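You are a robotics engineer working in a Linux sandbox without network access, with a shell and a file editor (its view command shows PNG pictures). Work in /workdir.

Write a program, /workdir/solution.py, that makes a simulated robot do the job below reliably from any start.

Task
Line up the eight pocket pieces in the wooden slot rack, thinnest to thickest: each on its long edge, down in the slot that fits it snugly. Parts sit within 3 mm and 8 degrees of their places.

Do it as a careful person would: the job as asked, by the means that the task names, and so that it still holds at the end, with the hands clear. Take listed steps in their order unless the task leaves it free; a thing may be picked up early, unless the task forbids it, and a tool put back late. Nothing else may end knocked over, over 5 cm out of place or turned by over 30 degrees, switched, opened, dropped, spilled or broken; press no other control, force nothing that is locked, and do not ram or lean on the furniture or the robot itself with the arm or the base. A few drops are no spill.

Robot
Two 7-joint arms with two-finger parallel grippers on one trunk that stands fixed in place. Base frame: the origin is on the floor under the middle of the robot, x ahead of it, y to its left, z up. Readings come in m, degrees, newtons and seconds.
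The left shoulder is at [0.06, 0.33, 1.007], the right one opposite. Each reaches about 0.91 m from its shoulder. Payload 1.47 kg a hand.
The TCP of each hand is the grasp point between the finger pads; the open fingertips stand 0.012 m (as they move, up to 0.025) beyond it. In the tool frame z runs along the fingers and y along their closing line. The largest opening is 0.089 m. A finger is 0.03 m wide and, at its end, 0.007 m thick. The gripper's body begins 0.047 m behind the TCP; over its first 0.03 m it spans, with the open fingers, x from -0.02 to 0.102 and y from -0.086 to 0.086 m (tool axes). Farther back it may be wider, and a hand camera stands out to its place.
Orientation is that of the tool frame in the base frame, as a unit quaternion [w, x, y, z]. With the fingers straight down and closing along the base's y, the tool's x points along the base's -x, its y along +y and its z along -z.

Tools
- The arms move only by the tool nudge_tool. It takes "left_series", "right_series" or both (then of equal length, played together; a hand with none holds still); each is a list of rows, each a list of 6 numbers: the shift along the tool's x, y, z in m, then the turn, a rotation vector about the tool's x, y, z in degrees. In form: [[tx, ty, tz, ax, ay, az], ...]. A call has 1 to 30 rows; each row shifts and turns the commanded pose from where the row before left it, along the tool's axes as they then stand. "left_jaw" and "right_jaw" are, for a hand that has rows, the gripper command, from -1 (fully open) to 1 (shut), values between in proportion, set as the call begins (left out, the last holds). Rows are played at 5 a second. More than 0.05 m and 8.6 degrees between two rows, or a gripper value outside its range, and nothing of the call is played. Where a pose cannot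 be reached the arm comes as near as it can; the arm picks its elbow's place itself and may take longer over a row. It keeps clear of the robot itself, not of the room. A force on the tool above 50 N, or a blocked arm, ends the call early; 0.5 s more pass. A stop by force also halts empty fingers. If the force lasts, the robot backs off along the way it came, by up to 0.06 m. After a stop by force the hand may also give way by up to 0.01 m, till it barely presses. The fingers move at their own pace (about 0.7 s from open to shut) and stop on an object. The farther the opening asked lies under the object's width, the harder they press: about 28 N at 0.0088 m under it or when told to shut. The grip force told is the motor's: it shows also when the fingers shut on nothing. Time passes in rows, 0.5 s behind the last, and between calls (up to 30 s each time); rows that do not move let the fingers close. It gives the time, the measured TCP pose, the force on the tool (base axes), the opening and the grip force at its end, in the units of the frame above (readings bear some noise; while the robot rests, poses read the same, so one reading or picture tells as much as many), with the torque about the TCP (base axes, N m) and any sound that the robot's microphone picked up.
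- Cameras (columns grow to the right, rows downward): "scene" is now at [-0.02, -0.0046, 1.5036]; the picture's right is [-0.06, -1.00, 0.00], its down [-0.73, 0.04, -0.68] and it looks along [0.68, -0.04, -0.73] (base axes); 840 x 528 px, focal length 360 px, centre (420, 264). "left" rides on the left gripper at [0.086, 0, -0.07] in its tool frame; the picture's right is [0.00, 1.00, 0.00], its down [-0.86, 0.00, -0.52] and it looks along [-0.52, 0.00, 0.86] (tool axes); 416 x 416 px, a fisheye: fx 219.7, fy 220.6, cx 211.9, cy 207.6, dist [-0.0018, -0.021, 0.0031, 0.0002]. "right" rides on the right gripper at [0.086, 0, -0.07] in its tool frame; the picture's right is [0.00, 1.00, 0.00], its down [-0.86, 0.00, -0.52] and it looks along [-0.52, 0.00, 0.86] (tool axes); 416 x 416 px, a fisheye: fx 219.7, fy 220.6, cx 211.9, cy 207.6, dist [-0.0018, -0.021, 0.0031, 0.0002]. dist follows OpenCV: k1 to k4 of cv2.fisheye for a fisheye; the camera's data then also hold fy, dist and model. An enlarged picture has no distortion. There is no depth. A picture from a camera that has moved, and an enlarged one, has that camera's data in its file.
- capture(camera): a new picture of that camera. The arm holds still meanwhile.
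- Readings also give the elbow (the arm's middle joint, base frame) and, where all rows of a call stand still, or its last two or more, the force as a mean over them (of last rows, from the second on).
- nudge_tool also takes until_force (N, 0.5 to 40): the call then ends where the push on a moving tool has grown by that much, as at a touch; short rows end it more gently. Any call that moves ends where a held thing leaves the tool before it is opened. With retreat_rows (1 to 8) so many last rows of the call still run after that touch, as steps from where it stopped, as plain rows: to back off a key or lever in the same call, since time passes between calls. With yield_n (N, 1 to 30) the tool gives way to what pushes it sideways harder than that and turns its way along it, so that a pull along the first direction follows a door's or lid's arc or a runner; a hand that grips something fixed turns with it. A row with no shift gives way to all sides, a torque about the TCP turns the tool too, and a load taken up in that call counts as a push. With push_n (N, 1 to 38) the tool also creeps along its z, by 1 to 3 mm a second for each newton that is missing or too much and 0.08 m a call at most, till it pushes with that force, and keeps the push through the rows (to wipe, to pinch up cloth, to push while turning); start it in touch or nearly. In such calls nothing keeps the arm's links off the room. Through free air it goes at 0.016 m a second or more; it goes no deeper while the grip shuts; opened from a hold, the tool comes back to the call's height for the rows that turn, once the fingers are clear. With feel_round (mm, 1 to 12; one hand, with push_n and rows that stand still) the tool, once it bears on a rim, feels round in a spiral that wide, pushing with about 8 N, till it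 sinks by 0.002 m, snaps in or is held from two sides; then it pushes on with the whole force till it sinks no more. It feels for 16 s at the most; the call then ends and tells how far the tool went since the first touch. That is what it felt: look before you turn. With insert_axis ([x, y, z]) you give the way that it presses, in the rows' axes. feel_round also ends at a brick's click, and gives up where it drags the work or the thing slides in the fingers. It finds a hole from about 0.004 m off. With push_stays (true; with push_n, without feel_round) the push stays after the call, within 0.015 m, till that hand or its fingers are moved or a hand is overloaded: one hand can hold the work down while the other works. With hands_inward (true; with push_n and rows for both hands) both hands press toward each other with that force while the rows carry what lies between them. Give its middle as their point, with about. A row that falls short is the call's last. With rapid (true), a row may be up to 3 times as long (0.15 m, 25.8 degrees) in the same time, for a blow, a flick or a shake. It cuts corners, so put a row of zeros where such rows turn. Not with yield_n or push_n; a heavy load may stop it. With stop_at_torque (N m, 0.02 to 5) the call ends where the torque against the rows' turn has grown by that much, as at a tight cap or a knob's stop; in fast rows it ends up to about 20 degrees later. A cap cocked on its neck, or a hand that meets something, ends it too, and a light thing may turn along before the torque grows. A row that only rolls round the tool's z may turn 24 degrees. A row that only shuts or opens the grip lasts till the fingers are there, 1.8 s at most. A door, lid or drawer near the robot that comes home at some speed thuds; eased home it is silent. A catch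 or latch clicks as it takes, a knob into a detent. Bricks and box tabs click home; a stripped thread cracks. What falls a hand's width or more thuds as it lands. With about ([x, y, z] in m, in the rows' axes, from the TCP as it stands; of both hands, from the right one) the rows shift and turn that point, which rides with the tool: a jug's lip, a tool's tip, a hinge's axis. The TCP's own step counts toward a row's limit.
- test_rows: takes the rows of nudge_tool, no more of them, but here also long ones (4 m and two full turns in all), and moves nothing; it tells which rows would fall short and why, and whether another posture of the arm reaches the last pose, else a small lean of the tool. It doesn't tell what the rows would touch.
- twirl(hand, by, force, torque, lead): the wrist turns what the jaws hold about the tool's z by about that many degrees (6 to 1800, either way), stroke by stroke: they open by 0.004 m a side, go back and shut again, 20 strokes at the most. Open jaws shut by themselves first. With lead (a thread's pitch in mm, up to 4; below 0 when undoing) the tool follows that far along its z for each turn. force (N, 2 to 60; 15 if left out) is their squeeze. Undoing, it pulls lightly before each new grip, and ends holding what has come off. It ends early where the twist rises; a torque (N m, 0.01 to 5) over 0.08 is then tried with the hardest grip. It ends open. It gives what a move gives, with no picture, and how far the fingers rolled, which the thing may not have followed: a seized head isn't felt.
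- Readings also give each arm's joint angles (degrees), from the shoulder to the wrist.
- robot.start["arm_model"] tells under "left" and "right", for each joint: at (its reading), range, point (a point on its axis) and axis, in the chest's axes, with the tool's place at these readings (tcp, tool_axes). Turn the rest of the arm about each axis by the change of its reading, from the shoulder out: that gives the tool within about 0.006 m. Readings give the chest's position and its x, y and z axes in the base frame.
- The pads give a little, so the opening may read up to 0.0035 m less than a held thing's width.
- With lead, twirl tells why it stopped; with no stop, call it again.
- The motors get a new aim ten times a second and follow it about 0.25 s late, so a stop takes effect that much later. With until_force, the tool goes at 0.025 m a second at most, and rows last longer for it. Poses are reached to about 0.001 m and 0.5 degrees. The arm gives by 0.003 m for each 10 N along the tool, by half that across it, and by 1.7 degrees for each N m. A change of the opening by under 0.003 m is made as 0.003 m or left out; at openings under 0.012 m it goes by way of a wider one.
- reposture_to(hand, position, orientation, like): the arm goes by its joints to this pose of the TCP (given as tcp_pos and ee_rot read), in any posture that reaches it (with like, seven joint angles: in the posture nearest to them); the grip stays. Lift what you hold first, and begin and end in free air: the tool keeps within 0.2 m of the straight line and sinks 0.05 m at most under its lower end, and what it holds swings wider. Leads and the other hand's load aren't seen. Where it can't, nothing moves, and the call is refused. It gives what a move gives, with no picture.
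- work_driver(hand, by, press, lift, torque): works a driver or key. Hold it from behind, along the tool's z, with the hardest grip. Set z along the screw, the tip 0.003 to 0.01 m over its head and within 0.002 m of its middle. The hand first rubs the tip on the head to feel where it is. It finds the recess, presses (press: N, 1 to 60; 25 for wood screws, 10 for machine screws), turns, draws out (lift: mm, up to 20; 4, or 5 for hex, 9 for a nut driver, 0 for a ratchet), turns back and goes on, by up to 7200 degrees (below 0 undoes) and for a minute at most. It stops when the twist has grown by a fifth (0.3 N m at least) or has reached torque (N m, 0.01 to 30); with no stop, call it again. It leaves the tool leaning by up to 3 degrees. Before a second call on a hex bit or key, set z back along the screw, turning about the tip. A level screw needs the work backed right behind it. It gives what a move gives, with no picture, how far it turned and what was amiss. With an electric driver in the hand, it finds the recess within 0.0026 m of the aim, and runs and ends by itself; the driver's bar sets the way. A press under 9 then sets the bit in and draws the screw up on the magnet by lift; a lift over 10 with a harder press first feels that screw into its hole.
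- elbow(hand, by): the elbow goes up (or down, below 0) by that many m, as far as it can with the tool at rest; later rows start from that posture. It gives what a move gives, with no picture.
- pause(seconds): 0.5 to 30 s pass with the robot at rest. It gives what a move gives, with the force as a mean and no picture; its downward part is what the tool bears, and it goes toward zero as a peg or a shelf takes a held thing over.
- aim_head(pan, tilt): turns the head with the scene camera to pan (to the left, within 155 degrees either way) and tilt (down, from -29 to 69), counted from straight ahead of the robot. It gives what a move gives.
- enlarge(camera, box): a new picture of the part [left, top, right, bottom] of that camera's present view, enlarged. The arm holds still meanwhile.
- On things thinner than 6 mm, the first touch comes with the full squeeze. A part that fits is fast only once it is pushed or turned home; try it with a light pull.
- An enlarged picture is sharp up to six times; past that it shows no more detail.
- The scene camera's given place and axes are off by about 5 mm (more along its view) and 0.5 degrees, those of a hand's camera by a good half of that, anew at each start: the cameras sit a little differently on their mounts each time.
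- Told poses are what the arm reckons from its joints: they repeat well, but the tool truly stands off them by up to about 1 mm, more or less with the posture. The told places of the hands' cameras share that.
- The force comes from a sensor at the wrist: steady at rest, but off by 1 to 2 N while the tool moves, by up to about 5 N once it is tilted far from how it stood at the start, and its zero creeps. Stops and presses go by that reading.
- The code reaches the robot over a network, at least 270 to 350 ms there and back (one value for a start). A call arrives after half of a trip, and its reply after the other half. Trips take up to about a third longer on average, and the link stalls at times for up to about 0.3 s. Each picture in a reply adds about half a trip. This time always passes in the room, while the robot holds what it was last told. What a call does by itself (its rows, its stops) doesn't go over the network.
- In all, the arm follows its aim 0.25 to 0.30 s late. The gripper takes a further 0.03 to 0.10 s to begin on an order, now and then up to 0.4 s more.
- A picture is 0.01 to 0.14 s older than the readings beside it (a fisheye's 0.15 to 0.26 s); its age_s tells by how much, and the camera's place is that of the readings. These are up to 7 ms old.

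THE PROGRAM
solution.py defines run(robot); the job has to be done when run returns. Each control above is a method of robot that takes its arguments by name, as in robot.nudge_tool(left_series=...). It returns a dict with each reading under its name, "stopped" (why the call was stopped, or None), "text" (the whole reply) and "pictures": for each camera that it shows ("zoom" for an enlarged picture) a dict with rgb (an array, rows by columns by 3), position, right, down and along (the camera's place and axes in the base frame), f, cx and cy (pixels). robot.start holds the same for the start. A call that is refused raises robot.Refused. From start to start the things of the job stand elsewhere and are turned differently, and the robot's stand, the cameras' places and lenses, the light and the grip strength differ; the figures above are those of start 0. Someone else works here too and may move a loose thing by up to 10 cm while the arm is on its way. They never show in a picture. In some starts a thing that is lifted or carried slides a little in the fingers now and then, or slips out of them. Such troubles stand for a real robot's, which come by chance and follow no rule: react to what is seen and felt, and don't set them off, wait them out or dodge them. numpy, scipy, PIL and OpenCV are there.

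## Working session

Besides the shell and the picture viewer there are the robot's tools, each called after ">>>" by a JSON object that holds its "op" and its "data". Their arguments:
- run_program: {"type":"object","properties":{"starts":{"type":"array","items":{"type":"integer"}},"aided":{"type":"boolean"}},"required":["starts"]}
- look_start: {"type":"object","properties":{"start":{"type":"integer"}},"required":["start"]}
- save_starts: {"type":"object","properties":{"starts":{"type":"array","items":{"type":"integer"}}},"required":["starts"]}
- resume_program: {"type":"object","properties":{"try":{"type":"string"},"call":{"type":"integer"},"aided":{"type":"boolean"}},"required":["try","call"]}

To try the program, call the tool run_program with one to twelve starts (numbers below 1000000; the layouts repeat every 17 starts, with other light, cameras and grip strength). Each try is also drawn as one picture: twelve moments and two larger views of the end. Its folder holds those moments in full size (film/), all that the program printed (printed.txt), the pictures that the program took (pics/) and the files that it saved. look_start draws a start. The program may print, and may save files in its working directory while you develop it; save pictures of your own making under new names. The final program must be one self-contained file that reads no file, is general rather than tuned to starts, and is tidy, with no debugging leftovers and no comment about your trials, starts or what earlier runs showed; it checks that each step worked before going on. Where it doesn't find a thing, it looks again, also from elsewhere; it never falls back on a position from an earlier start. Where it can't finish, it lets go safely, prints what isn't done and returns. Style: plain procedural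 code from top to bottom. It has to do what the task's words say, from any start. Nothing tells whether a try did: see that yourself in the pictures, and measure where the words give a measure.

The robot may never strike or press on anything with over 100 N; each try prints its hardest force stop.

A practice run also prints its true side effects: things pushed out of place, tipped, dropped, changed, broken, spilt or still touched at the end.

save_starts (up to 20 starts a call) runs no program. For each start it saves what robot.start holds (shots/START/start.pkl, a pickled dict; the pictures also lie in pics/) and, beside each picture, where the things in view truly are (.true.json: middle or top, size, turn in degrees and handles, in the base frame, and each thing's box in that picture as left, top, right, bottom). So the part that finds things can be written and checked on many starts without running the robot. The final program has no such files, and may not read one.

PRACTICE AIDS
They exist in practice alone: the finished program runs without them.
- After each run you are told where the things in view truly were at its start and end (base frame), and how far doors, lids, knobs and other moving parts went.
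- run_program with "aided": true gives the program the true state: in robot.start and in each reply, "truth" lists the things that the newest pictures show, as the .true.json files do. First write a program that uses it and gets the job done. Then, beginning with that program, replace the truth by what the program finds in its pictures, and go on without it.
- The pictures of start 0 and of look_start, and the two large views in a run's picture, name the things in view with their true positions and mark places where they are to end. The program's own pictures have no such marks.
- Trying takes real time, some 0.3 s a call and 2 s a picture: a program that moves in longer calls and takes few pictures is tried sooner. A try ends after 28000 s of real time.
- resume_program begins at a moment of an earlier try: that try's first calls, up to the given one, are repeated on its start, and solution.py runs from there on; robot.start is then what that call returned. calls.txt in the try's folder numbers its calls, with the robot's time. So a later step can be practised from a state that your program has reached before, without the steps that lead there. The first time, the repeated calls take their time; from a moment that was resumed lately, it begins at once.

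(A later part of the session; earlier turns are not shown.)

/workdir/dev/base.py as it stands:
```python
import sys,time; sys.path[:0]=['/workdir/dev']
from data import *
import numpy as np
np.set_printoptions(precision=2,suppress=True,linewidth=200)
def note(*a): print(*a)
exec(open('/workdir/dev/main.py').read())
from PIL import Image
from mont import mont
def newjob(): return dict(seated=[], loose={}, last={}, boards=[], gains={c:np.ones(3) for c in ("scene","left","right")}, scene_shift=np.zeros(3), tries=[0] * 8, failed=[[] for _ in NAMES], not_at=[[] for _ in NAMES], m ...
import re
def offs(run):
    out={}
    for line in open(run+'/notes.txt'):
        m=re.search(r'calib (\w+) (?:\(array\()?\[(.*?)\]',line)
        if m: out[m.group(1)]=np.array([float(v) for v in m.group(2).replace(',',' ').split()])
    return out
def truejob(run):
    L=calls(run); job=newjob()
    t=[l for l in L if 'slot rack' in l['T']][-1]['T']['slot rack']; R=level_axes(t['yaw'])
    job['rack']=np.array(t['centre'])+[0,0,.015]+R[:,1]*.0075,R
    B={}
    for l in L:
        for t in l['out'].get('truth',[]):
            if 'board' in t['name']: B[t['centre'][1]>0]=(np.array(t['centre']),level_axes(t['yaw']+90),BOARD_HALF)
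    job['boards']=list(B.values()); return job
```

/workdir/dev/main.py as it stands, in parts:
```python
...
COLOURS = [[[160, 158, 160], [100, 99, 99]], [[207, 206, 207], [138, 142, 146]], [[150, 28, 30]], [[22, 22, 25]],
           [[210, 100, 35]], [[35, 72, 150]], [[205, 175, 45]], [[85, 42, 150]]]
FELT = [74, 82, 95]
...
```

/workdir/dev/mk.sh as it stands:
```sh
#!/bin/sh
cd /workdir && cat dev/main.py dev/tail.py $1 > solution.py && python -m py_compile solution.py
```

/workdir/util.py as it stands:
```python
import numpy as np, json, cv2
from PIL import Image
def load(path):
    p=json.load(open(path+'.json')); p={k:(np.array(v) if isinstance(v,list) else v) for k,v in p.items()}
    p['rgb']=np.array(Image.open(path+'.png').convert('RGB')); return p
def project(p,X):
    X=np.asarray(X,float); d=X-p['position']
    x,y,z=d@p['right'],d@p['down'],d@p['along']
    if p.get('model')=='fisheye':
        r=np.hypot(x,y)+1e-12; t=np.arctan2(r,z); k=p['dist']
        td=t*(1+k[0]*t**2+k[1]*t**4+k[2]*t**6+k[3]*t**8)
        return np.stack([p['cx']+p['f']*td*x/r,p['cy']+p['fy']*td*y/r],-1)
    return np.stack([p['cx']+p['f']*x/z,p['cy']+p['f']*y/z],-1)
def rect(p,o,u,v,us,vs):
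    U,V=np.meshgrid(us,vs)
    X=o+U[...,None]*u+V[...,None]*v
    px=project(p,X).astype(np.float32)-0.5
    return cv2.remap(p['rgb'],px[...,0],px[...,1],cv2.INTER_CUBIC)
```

```bash
cd /workdir/dev && ls -t | head -50; cat data.py; ls -t t*.py | head -8 | while read f; do echo "== $f"; head -30 $f | cut -c1-220; done
```

```text
t20.py
main.py
main_v7.py
v.png
clean.py
inject4.py
t31.py
t30.py
main_v6.py
lint.py
inject3.py
final.py
inject2.py
brief.py
t13.py
t13o.py
t25.py
t24.py
t23.py
t22.py
base.py
main_v5.py
t21.py
mont_cli.py
main_v4.py
b.sh
t11.py
t15.py
t14.py
main_v3.py
track.py
t12.py
inject.py
show.sh
t10.py
t9.py
mk.sh
t8.py
t7.py
t6.py
see.py
t5.py
t4.py
exp3.py
t3.py
data.py
exp2.py
t2.py
t1.py
moves.py
import sys,pickle,glob,json,numpy as np
sys.path[:0]=['/workdir','/workdir/dev']
from util import load
NAMES = ["bottle opener", "key finder", "keyring light", "pocket loupe", "pocket compass","pill case", "pocket tape measure", "pocket level"]
def calls(run):
    """log entries, each with 'file' (picture) and T (newest truth known just after), T0 (before)"""
    L=pickle.load(open(run+'/log.pkl','rb'))
    files=[f[:-4] for f in sorted(glob.glob(run+'/pics/*.png')) if not f.split('/')[-1].startswith('000')]
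    k=0;T={}
    for n,l in enumerate(L):
        l['n']=n+1
        if l['call'] in('capture','enlarge') and k<len(files): l['file']=files[k]; k+=1
        for t in l['out'].get('truth',[]): T={**T,t['name']:t}
        l['T']=T
    return L
def offsets(run):
    import re
    from scipy.spatial.transform import Rotation
    out={}
    for line in open(run+'/notes.txt'):
        m=re.search(r'calib (\w+) \(array\(\[(.*?)\]',line)
        if m:
            x=np.array([float(v) for v in m.group(2).split(',')]); out[m.group(1)]=(x[:3]/1000,Rotation.from_rotvec(np.radians(x[3:])).as_matrix())
    return out
def kinds(run):
    """labelled hand pictures of the old aided runs"""
    L=calls(run); out=[]
    for k,l in enumerate(L):
        if l['call']=='enlarge' and l['args']['camera']!='scene':
            h=l['args']['camera']; p=L[k-1]; o=p['out']
            if p['call']!='nudge_tool': continue
            g=o[h+'_finger_gap']; T=L[min(k+1,len(L)-1)]['T']; tcp=np.array(o[h+'_tcp_pos'])
            near=min(range(8),key=lambda i:np.linalg.norm(np.array(T[NAMES[i]]['centre'])[:2]-tcp[:2]) if NAMES[i] in T else 9)
            if abs(g-0.06)<0.002: kind='pre'
            elif o[h+'_grip_force']>8: kind='held' if len(p['args'][h+'_series'])==1 else 'hover'
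            else: kind='post'
            out.append(dict(run=run,kind=kind,hand=h,i=near,file=l['file'],T=T,n=k+1,gap=g))
    return out
def dropped():
    out=[]
    for r in sorted(glob.glob('/workdir/runs/009_*')):
        L=calls(r); P=[l for l in L if l['call']=='enlarge' and l['args']['camera']!='scene'][2:]
        for l,i in zip(P,[1,3,4,7,0,2,5,6]):
            out.append(dict(run=r,kind='drop',hand=l['args']['camera'],i=i,file=l['file'],T=L[l['n']]['T'],n=l['n']))
    return out
def true_pose(t):
    from scipy.spatial.transform import Rotation as R
    return np.array(t['centre']), R.from_euler('z',t['yaw']+90,degrees=True).as_matrix()@R.from_euler('x',90*(abs(t['tilt']-90)<45),degrees=True).as_matrix()
== t20.py
exec(open('/workdir/dev/base.py').read())
note=lambda *a:None
import copy
run='/workdir/runs/028_start3'
L=calls(run); job=truejob(run); O=offs(run)
def V(n):
    l=L[n-1]; return balanced(job,'left',[as_view(load(l['file']),O[l['args']['camera']])])[0]
for extra in ([],[[200,185,90]]):
    COLOURS[6]=[[205,175,45]]+extra
    for n in (653,655,657,659):
        v=V(n); f=fit_piece(v,6,(np.array([.4954,.0618,.770]),level_axes(90)@turn([90,0,0]))); print(n,f['share'],f['contrast'])
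        print('   col',colours_at(v,project(v,np.array([[.4954,.040,.780],[.4954,.085,.780]])))[0].round())
    print(measure_piece(job,[V(653),V(655)],6,np.array([.495,.062,.77])))
    for n in (644,646,676,678,685,767,778):
        if L[n-1].get('file'):
            v=V(n); print(n,measure_piece(job,[v],6,np.array([.6,-.03,.79])) is None, fit_piece(v,6,seat_pose(job['rack'],6),SLOT_DEPTH)['contrast'])
== t31.py
exec(open('/workdir/dev/base.py').read())
import pickle
good=[];bad=[]
for run in sorted(glob.glob('/workdir/runs/0*')):
    tag=run.split('/')[-1]
    if tag[:3] not in ('020','021','024','025','026','027'): continue
    L=calls(run); lines=open(run+'/notes.txt').read().split('\n')
    for k,line in enumerate(lines):
        m=re.match(r'\[(\d+)\] +seated\? (\d) (\S+) (\S+) (\S+) \[(.*?)\] \[(.*?)\]',line)
        if not m: continue
        n,i=int(m[1]),int(m[2]); l=L[n-1]
        if l['args'].get('camera')=='scene' or NAMES[i] not in l['T'] or 'slot rack' not in l['T']: continue
        t=l['T'][NAMES[i]]; r=l['T']['slot rack']; R=level_axes(r['yaw'])
        d=R.T@(np.array(t['centre'])-np.array(r['centre'])-R[:,1]*.0075-R[:,0]*SLOT_AT[i])*1000
        off=np.array([float(v) for v in m[6].split()]); rot=[float(v) for v in m[7].split()]
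        touch=[x.split()[4] for x in lines[k+1:k+3] if ' touch ' in x]
        row=(tag,n,i,float(m[3]),float(m[4]),float(m[5]),off[:2],rot[0],d[:2].round(1),t['tilt'],touch)
        (good if t['tilt']<4 and np.abs(d[:2]).max()<2 and t['centre'][2]<0.80 else bad).append(row)
print(len(good),len(bad))
print('lowest shares of seated:'); [print(*r) for r in sorted(good,key=lambda r:r[3])[:10]]
print('not seated but passing:'); [print(*r) for r in bad if r[3]+r[4]>0.8 and np.linalg.norm(r[6])<3 and r[5]<5.5]
== t30.py
# overlay of the close rack fit: t30.py RUN:file:x:y:heading
exec(open('/workdir/dev/base.py').read())
import sys
ims=[]
for w in sys.argv[1:]:
    run,f,x,y,h,hand=w.split(':'); run='/workdir/runs/'+run
    off=[np.array([float(v) for v in m.group(1).split()]) for m in re.finditer(r'calib '+hand+r' \[(.*?)\]',open(run+'/notes.txt').read())][-1]
    v=as_view(load(run+'/pics/'+f),off)
    rack=(np.array([float(x)/1000,float(y)/1000,RACK_Z]),level_axes(float(h)))
    rack,share=fit_rack(v,rack,[],[1,1,20])
    im=np.ascontiguousarray(v['rgb'].astype(np.uint8)); s=2; im=cv2.resize(im,None,fx=s,fy=s)
    for m,half in zip(SLOT_AT,(THICK+SLOT_PLAY)/2):
        for side in (-1,1):
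            for p in project(v,rack[0]+np.array([[m+side*half,y,0] for y in np.linspace(-.027,.027,13)])@rack[1].T):
                cv2.circle(im,(int(p[0]*s),int(p[1]*s)),1,(0,255,0),-1)
    ims.append(im)
Image.fromarray(np.hstack(ims)).save('/workdir/dev/v.png')
== t13.py
exec(open('/workdir/dev/base.py').read())
def offs(run):
    out={}
    for line in open(run+'/notes.txt'):
        m=re.search(r'calib (\w+) \[(.*?)\]',line)
        if m: out[m.group(1)]=np.array([float(v) for v in m.group(2).split()])
    return out
def cases(runs):
    for run in runs:
        L=calls(run); job=truejob(run); O=offs(run); prev=None
        for line in open(run+'/notes.txt'):
            m=re.match(r'\[(\d+)\] +measure (\d) (\d) .*?\[(.*)\]',line)
            if not m: continue
            n,i,k=int(m[1]),int(m[2]),int(m[3]); l=L[n-1]; T=L[min(n,len(L)-1)]['T']
            pair=[prev,l] if k==2 else [l]; prev=l
            t=T[NAMES[i]]; c=np.array(t['centre']); got=np.array([float(v) for v in m[4].split()])/1000
            if k==2 and np.linalg.norm(c-got)<0.03 and np.linalg.norm(c-pair[0]['T'][NAMES[i]]['centre'])<0.002:
                r=T['slot rack']; R=level_axes(r['yaw']); j=dict(job,rack=(np.array(r['centre'])+[0,0,.015]+R[:,1]*.0075,R))
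                yield dict(run=run[-12:],n=n,i=i,t=t,job=j,files=[p['file'] for p in pair],off=O[l['args']['camera']])
def one(e):
    global note
    note=lambda *a:None
    i,t=e['i'],e['t']; c=np.array(t['centre']); vs=[as_view(load(f),e['off']) for f in e['files']]; vs=balanced(e['job'],'left',vs)
    SC.clear(); pose=measure_piece(e['job'],vs,i,c+[.002,-.002,0]); e['fit']=max(FT,key=lambda f:f[0])[1]; FT.clear()
    fl=abs(t['tilt']-90)<45
    right=max([s for s,p in SC if lies_flat(p)==fl and abs(p[0][2]-c[2])<0.0035],default=-9); wrong=max([s for s,p in SC if not(lies_flat(p)==fl and abs(p[0][2]-c[2])<0.0035)],default=-9)
    return e['run'],e['n'],i,t['tilt'],round(right-wrong,2),None if pose is None else ((pose[0]-c)*1000).round(1),pose is not None and lies_flat(pose)!=fl,round(e['fit']['share'],2),round(e['fit']['contrast'],2)
SC=[];FT=[]
_try=try_pose
def try_pose(*a):
== t13o.py
exec(open('/workdir/dev/base.py').read().replace('main.py','main_v5.py'))
def offs(run):
    out={}
    for line in open(run+'/notes.txt'):
        m=re.search(r'calib (\w+) \[(.*?)\]',line)
        if m: out[m.group(1)]=np.array([float(v) for v in m.group(2).split()])
    return out
def cases(runs):
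    for run in runs:
        L=calls(run); job=truejob(run); O=offs(run); prev=None
        for line in open(run+'/notes.txt'):
            m=re.match(r'\[(\d+)\] +measure (\d) (\d) .*?\[(.*)\]',line)
            if not m: continue
            n,i,k=int(m[1]),int(m[2]),int(m[3]); l=L[n-1]; T=L[min(n,len(L)-1)]['T']
            pair=[prev,l] if k==2 else [l]; prev=l
            t=T[NAMES[i]]; c=np.array(t['centre']); got=np.array([float(v) for v in m[4].split()])/1000
            if k==2 and np.linalg.norm(c-got)<0.03 and np.linalg.norm(c-pair[0]['T'][NAMES[i]]['centre'])<0.002:
                r=T['slot rack']; R=level_axes(r['yaw']); j=dict(job,rack=(np.array(r['centre'])+[0,0,.015]+R[:,1]*.0075,R))
                yield dict(run=run[-12:],n=n,i=i,t=t,job=j,files=[p['file'] for p in pair],off=O[l['args']['camera']])
def one(e):
    global note
    note=lambda *a:None
    i,t=e['i'],e['t']; c=np.array(t['centre']); vs=[as_view(load(f),e['off']) for f in e['files']]
    SC.clear(); pose=measure_piece(e['job'],vs,i,c+[.002,-.002,0])
    fl=abs(t['tilt']-90)<45
    right=max([s for s,p in SC if lies_flat(p)==fl and abs(p[0][2]-c[2])<0.0035],default=-9); wrong=max([s for s,p in SC if not(lies_flat(p)==fl and abs(p[0][2]-c[2])<0.0035)],default=-9)
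    return e['run'],e['n'],i,t['tilt'],round(right-wrong,2),None if pose is None else ((pose[0]-c)*1000).round(1),pose is not None and lies_flat(pose)!=fl
SC=[]
_try=try_pose
def try_pose(*a):
== t25.py
import sys; want=sys.argv[1:]; sys.argv=['x','main.py']
exec(open('/workdir/dev/t22.py').read().split("if __name__")[0])
ims=[]
for w in want:
    run,n,i=w.split(':'); i=int(i)
    e=[e for e in cases('/workdir/runs/'+run) if e['n']==int(n)][0]; one(e)
    views=[dict(v,place=v['place']+e['shift']) for v in (as_view(load(f)) for f in e['Z'])]
    best=sorted(SG[i],key=lambda s:-s[0]); c=e['T'][NAMES[i]]
    print(w,(c*1000).round(),[(round(float(s),2),(p[0]*1000).round().astype(int).tolist()) for s,_,p in best[:4]])
    bad=[p for s,_,p in best if np.linalg.norm((p[0]-c)[:2])>0.03][0]
    row=[]
    for pt,pose in ((c,None),(bad[0],bad)):
        v=best_view(views,pt); im=np.ascontiguousarray(v['rgb'].astype(np.uint8)); px=project(v,pt).astype(int)
        if pose: cv2.polylines(im,[cv2.convexHull(project(v,pose[0]+shape_of(i)@pose[1].T).astype(np.int32))],True,(0,255,0),1)
        im=np.pad(im,((90,90),(90,90),(0,0))); row.append(cv2.resize(im[px[1]:px[1]+180,px[0]:px[0]+180],(300,300)))
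    ims.append(np.vstack(row))
Image.fromarray(np.hstack(ims)).save('v.png')
== t24.py
import sys; sys.argv=['x','main.py']+sys.argv[1:]
exec(open('/workdir/dev/t22.py').read().split("if __name__")[0])
G=lambda a,s:cv2.GaussianBlur(a,(0,0),s)
def bar(like,w):
    span=np.arange(-20,21)*0.002; off=np.stack(np.meshgrid(span,span,indexing='ij'),-1); out=[]
    for h in range(0,180,15):
        x,y=np.moveaxis(np.abs(off@level_axes(h)[:2,:2]),-1,0)
        inner=(x<0.025)&(y<w/2); outer=(x<0.038)&(y<w/2+0.016)&~((x<0.03)&(y<w/2+0.004))
        out.append(cv2.filter2D(like,-1,inner/inner.sum()-outer/outer.sum()))
    return np.max(out,0)
def edges(col):
    logs=G(np.log(col+10),0.7); dx,dy=(cv2.Sobel(logs,-1,*o,scale=1/8) for o in ((0,1),(1,0)))
    e=(dx*dx+dy*dy).sum(2); return e/(e+0.02)
V={'old':lambda l,p,e:G(l,4)-0.7*G(l,14),
   'med':lambda l,p,e:(lambda m:G(m,4)-0.7*G(m,14))(cv2.medianBlur(l,3)),
   'med3':lambda l,p,e:(lambda m:G(m,3)-0.9*G(m,10))(cv2.medianBlur(l,3)),
   'sq':lambda l,p,e:(lambda m:G(m,4)-0.7*G(m,14))(cv2.medianBlur(l,3)**2),
   'sq3':lambda l,p,e:(lambda m:G(m,3)-0.7*G(m,12))(cv2.medianBlur(l,3)**2),
   'bar':lambda l,p,e:bar(cv2.medianBlur(l,3),THICK[p]),
   'edge':lambda l,p,e:(lambda m:(G(m,4)-0.7*G(m,14))*G(e,4))(cv2.medianBlur(l,3))}
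def one(e):
    global looks_from_head,sightings
    mk=lambda Z:[dict(v,place=v['place']+e['shift']) for v in (as_view(load(f)) for f in Z)]
    job=dict(newjob(),seated=list(e['seated']),rack=None,rack_measured=False)
    fv=mk(e['first']); job['boards']=find_boards(fv); job['first_views']=balanced(job,'scene',fv)
    looks_from_head=lambda job:mk(e['Z']); out=[]
    def sightings(job,views,piece,grid,colours,likely):
        c=e['T'][NAMES[piece]]
        if c[2]<0.7 or piece in e['seated']: return []
        c=at_height(views[0],c,WORK_MIDDLE[2])
== t23.py
exec(open('/workdir/dev/base.py').read())
note=lambda *a:None
ims=[]
for run in ['018_start107','018_start109','018_start100']:
    L=calls('/workdir/runs/'+run); Z=[l for l in L if l['call']=='enlarge'][:3]
    job=newjob(); views=[as_view(load(l['file'])) for l in Z]; job['boards']=find_boards(views); views=balanced(job,'scene',views)
    grid,col,seen=plan_view(views,np.array([.68,-.28,.778]),[.12,.12],0.002)
    ar=background(col,0.002); lk=likeness(col,0,ar); odd=np.minimum(distance_to(col,ar[...,None,:])/2,1)
    g=lambda a:np.dstack([a*255]*3)
    ims.append(np.hstack([col,g(lk),g(odd),g(likeness(col,0,ar*0))]))
Image.fromarray(np.clip(np.vstack(ims),0,255).astype(np.uint8)).resize((484*3,363*3),0).save('v.png')
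```

```bash
cd /workdir/dev && cat t22.py; nproc
```

```text
import sys
SRC=sys.argv[1]
exec(open('/workdir/dev/base.py').read().replace("dev/main.py","dev/"+SRC))
note=lambda *a:None
park=lambda *a:None
def truth0(run):
    s=int(run.split('start')[1])%17
    return {t['name']:t for t in json.load(open(f'/workdir/shots/{s}/pics/000_scene.true.json'))['things']}
def cases(run):
    L=calls(run); shift=np.zeros(3); first=None; aided=any(l['T'] for l in L); prev=None
    lines=open(run+'/notes.txt').read().split('\n'); k=0
    last=max(i for i,l in enumerate(lines) if 'SURVEY False' in l)
    for j,line in enumerate(lines):
        m=re.match(r'\[\d+\] shift \[(.*?)\]',line)
        if m: shift=shift+np.array([float(v) for v in m[1].split()])/1000
        m=re.match(r'\[(\d+)\] SURVEY False seated \[(.*?)\]',line)
        if not m: continue
        n=int(m[1]); Z=[l['file'] for l in L[:n] if l['call']=='enlarge' and l['args']['camera']=='scene'][-3:]
        first=first or Z; seated=[int(v) for v in m[2].split(',') if v]
        T={k:np.array(t['centre']) for k,t in (L[n-1]['T'] if aided else truth0(run)).items()}
        if not aided and Z!=first:
            if run.endswith('100') and n in(102,175): T[NAMES[0]]=np.array([.632,-.129,.773])
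            elif run.endswith('109') and n in (33,167): pass
            else: continue
        key=str([(T[NAMES[i]]*100).round() for i in PIECES])
        if len(seated)<8 and key!=prev: yield dict(run=run[-12:],n=n,Z=Z,first=first,seated=seated,T=T,shift=shift.copy())
        prev=key
_sg=sightings; SG={}
def sightings(job,views,piece,*a):
    SG[piece]=_sg(job,views,piece,*a); return SG[piece]
def one(e):
    global looks_from_head
    mk=lambda Z:[dict(v,place=v['place']+e['shift']) for v in (as_view(load(f)) for f in Z)]
    job=dict(newjob(),seated=list(e['seated']),rack=None,rack_measured=False)
    fv=mk(e['first']); job['boards']=find_boards(fv)
    job['first_views']=balanced(job,'scene',fv) if 'balanced' in globals() else fv
    looks_from_head=lambda job:mk(e['Z']); SG.clear(); t=time.time()
    ok=survey(job,False); out=[]
    for i in PIECES:
        if i in e['seated']:
            if i not in job['seated']: out.append((i,'unseated',0,0))
            continue
        c=e['T'][NAMES[i]]
        if c[2]<0.7 or i not in SG: continue
        d=lambda p:np.linalg.norm((p[0]-c)[:2])
        others=[e['T'][n] for k,n in enumerate(NAMES) if k!=i and k not in e['seated']]
        good=max([s for s,_,p in SG[i] if d(p)<0.03],default=0)
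        bad=max([s for s,_,p in SG[i] if d(p)>=0.03 and all(np.linalg.norm((p[0]-o)[:2])>0.03 for o in others)],default=0)
        out.append((i,'ok' if i in job['loose'] and d(job['loose'][i])<0.03 else 'WRONG',round(float(good),2),round(float(bad),2)))
    return e['run'],e['n'],out,time.time()-t
if __name__=='__main__':
    from multiprocessing import Pool
    E=[e for r in sorted(glob.glob('/workdir/runs/0*')) if r.split('/')[-1][:3] in sys.argv[2:] for e in cases(r)]
    cv2.setNumThreads(1); print(len(E),flush=True)
    R=Pool(2).map(one,E,1)
    for r in R:
        w=[o for o in r[2] if o[1]!='ok']
        if w: print(r[0],r[1],*w)
    for i in PIECES:
        O=[o for r in R for o in r[2] if o[0]==i and o[1]!='unseated']
        print(i,len(O),sum(o[1]!='ok' for o in O),'good',np.percentile([o[2] for o in O],[0,10,50]),'bad',np.percentile([o[3] for o in O],[50,90,100]))
    print(max(r[3] for r in R))
2
```

```bash
cd /workdir/dev && sed 's/\[\[205, 175, 45\]\], \[\[85/[[205, 175, 45], [205, 190, 90]], [[85/' main.py > main_p.py && diff main.py main_p.py; (time timeout 270 python t22.py main.py 018 019 ) 2>&1 | tail -16; (time timeout 270 python t22.py main_p.py 018 019) 2>&1 | tail -16
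```

```text
24c24
<            [[210, 100, 35]], [[35, 72, 150]], [[205, 175, 45]], [[85, 42, 150]]]
---
>            [[210, 100, 35]], [[35, 72, 150]], [[205, 175, 45], [205, 190, 90]], [[85, 42, 150]]]
23
0 23 0 good [1.7  1.99 2.15] bad [1.53 1.68 1.7 ]
1 22 0 good [2.16 2.23 2.33] bad [1.46 1.66 1.7 ]
2 23 0 good [2.34 2.38 2.47] bad [1.44 1.84 1.87]
3 22 0 good [1.83 1.89 2.06] bad [0.   1.56 1.61]
4 22 0 good [2.14 2.36 2.52] bad [1.56 1.75 1.81]
5 23 0 good [2.39 2.41 2.46] bad [1.54 1.81 1.83]
6 23 0 good [2.6  2.66 2.8 ] bad [1.46 1.61 1.66]
7 22 0 good [2.12 2.14 2.33] bad [1.62 1.74 1.78]
14.788999557495117

real	2m42.328s
user	5m2.039s
sys	0m3.954s
23
0 23 0 good [1.7  1.99 2.15] bad [1.53 1.68 1.7 ]
1 22 0 good [2.16 2.23 2.33] bad [1.46 1.66 1.7 ]
2 23 0 good [2.34 2.38 2.47] bad [1.44 1.84 1.87]
3 22 0 good [1.83 1.89 2.06] bad [0.   1.56 1.61]
4 22 0 good [2.13 2.35 2.52] bad [1.54 1.75 1.81]
5 23 0 good [2.39 2.41 2.46] bad [1.54 1.81 1.83]
6 23 0 good [2.76 2.77 2.9 ] bad [1.34 1.63 1.84]
7 22 0 good [2.12 2.14 2.33] bad [1.62 1.74 1.78]
14.122283220291138

real	2m39.741s
user	5m0.699s
sys	0m3.961s
```

```bash
cd /workdir && cp dev/main_p.py dev/main.py && rm dev/main_p.py && sh dev/mk.sh && tail -30 solution.py && cat dev/b.sh dev/brief.py
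```

```text
        if len(job["seated"]) == most == len(PIECES):
            break
        idle = 0 if len(job["seated"]) > most else idle + 1
        most = max(most, len(job["seated"]))

    for hand in SIDE:
        park(job, hand)
    missing = [name for piece, name in enumerate(NAMES) if piece not in job["seated"]]
    print("Not in its slot: " + ", ".join(missing) if missing else "All eight pieces stand in their slots.")

import pickle as _pk
np.set_printoptions(precision=2, suppress=True, linewidth=250)
_LOG, _TXT = [], open("notes.txt", "w")
def note(*a):
    print(f"[{len(_LOG)}]", *a, file=_TXT, flush=True)
class _Proxy:
    def __init__(s, r): s.r, s.start, s.Refused = r, r.start, r.Refused
    def __getattr__(s, n):
        f = getattr(s.r, n)
        def call(**k):
            out = f(**k)
            _LOG.append(dict(call=n, args=k, out={a: b for a, b in out.items() if a not in ("pictures", "arm_model")}, pics=list(out.get("pictures", {}))))
            extra = [l for l in out["text"].split("\n") if not l.startswith(("left_", "right_", "chest", "head", "clock", "taken", "stopped in row")) and "allow a turn" not in l and "f, cx" not in l]
            if extra and n != "test_rows": note("   TEXT", n, extra)
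            return out
        return call
_run = run
def run(robot):
    try: _run(_Proxy(robot))
    finally: _pk.dump(_LOG, open("log.pkl", "wb"))
#!/bin/sh
python /workdir/dev/brief.py "$@" | grep -v "^\[[0-9]*\][0-9] [a-z]* t=[0-9]*$" | sed 's/\]\([0-9]\) \([lr]\)[a-z]* t=[0-9]* m([^)]*) m([^)]*) h([^)]*) p([^)]*) DROP/]\1 DROP/' | grep -v "^\[[0-9]*\][0-9] DROP S[0-9]$"
ASIDE="'aside': 0,"; TIGHT='0.008}'; E_=''; A_=' aside'; T_=' tight'
import sys,re
# one line per attempt; attempts that went smoothly are only named
for run in sys.argv[1:]:
    print('==',run); blocks=[[]]
    for l in open(f'/workdir/runs/{run}/notes.txt'):
        l=re.sub(r'\s+',' ',l.strip())
        if ' PIECE ' in l: blocks.append([])
        blocks[-1].append(l)
    for b in blocks:
        out=[]; odd=False
        for l in b:
            n,l=l.split(' ',1)
            if l.startswith('PIECE'): out.append(n+l[6:])
            elif l.startswith('measure'):
                m=re.match(r'measure \d (\d) (\S+) (\S+) (\S+) \[(.*)\] (\w+) (\S+)',l); p=[round(float(v)) for v in m[5].split()]
                out.append(f'm({m[2]},{m[3]} {p[0]},{p[1]},{p[2]} {m[6][0]}{m[7]})'); odd|=m[6]=='flat' or float(m[2])<0.7
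            elif l.startswith('hold'):
                m=re.match(r"hold \d \('(\S+)', .*'lean': (\d+), 'width': (?:np.float64\()?([\d.]+).*'(\S+)'\)",l)
                out.append(f'h({m[1]} l{m[2]} w{float(m[3])*1000:.0f} {m[4]}{E_ if ASIDE in l else A_}{T_ if TIGHT in l else E_})' if m else 'hNone'); odd|=not m
            elif l.startswith('pick'):
                w=l.split(); out.append(f'p({w[2][0]} {w[3]} {float(w[4])*1000:.1f})'); odd|=w[2]!='True'
            elif l.startswith('pass'): out.append(l[:22]); odd=True
            elif l.startswith('spot'): out.append(re.sub(r'(\.\d)\d+',r'\1',l)); odd=True
            elif l.startswith('down'): out.append('d'+l[5:].split(']')[0]+']')
            elif l.startswith('FEEL'): out.append('F'+l[5:].split(']')[0]+']'+('T/O' if l.endswith('None') else '')); odd=True
            elif l.startswith('NOT ARRIVED'): out.append('NA'+l[11:].split(']')[0]+']'+('LEFT' if 'left the tool' in l else 'FORCE' if 'force' in l or 'blocked' in l else '')); odd=True
            elif l.startswith(('DRAG','dragged')): out.append(l[:70]); odd=True
            elif l.startswith('INJECTED'): out.append('DROP'); odd=True
            elif l.startswith('REFUSED'): out.append(l[:80]); odd=True
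            elif l.startswith('TEXT') and 'heard' in l: out.append('thud'); odd=True
            elif l.startswith('fit_rack') and float(l.split()[1])<0.65: out.append('rack'+l.split()[1]); odd=True
            elif l.startswith('SURVEY'):
                out.append(('ABOVE' if 'True' in l[:12] else 'S')+str(l.split('seated ')[1].split(']')[0].count(',')+1)); odd=True
            elif l.startswith('shift'): out.append(l.split(']')[0]+']')
        print(' '.join(out) if odd else out[0] if out else '')
```

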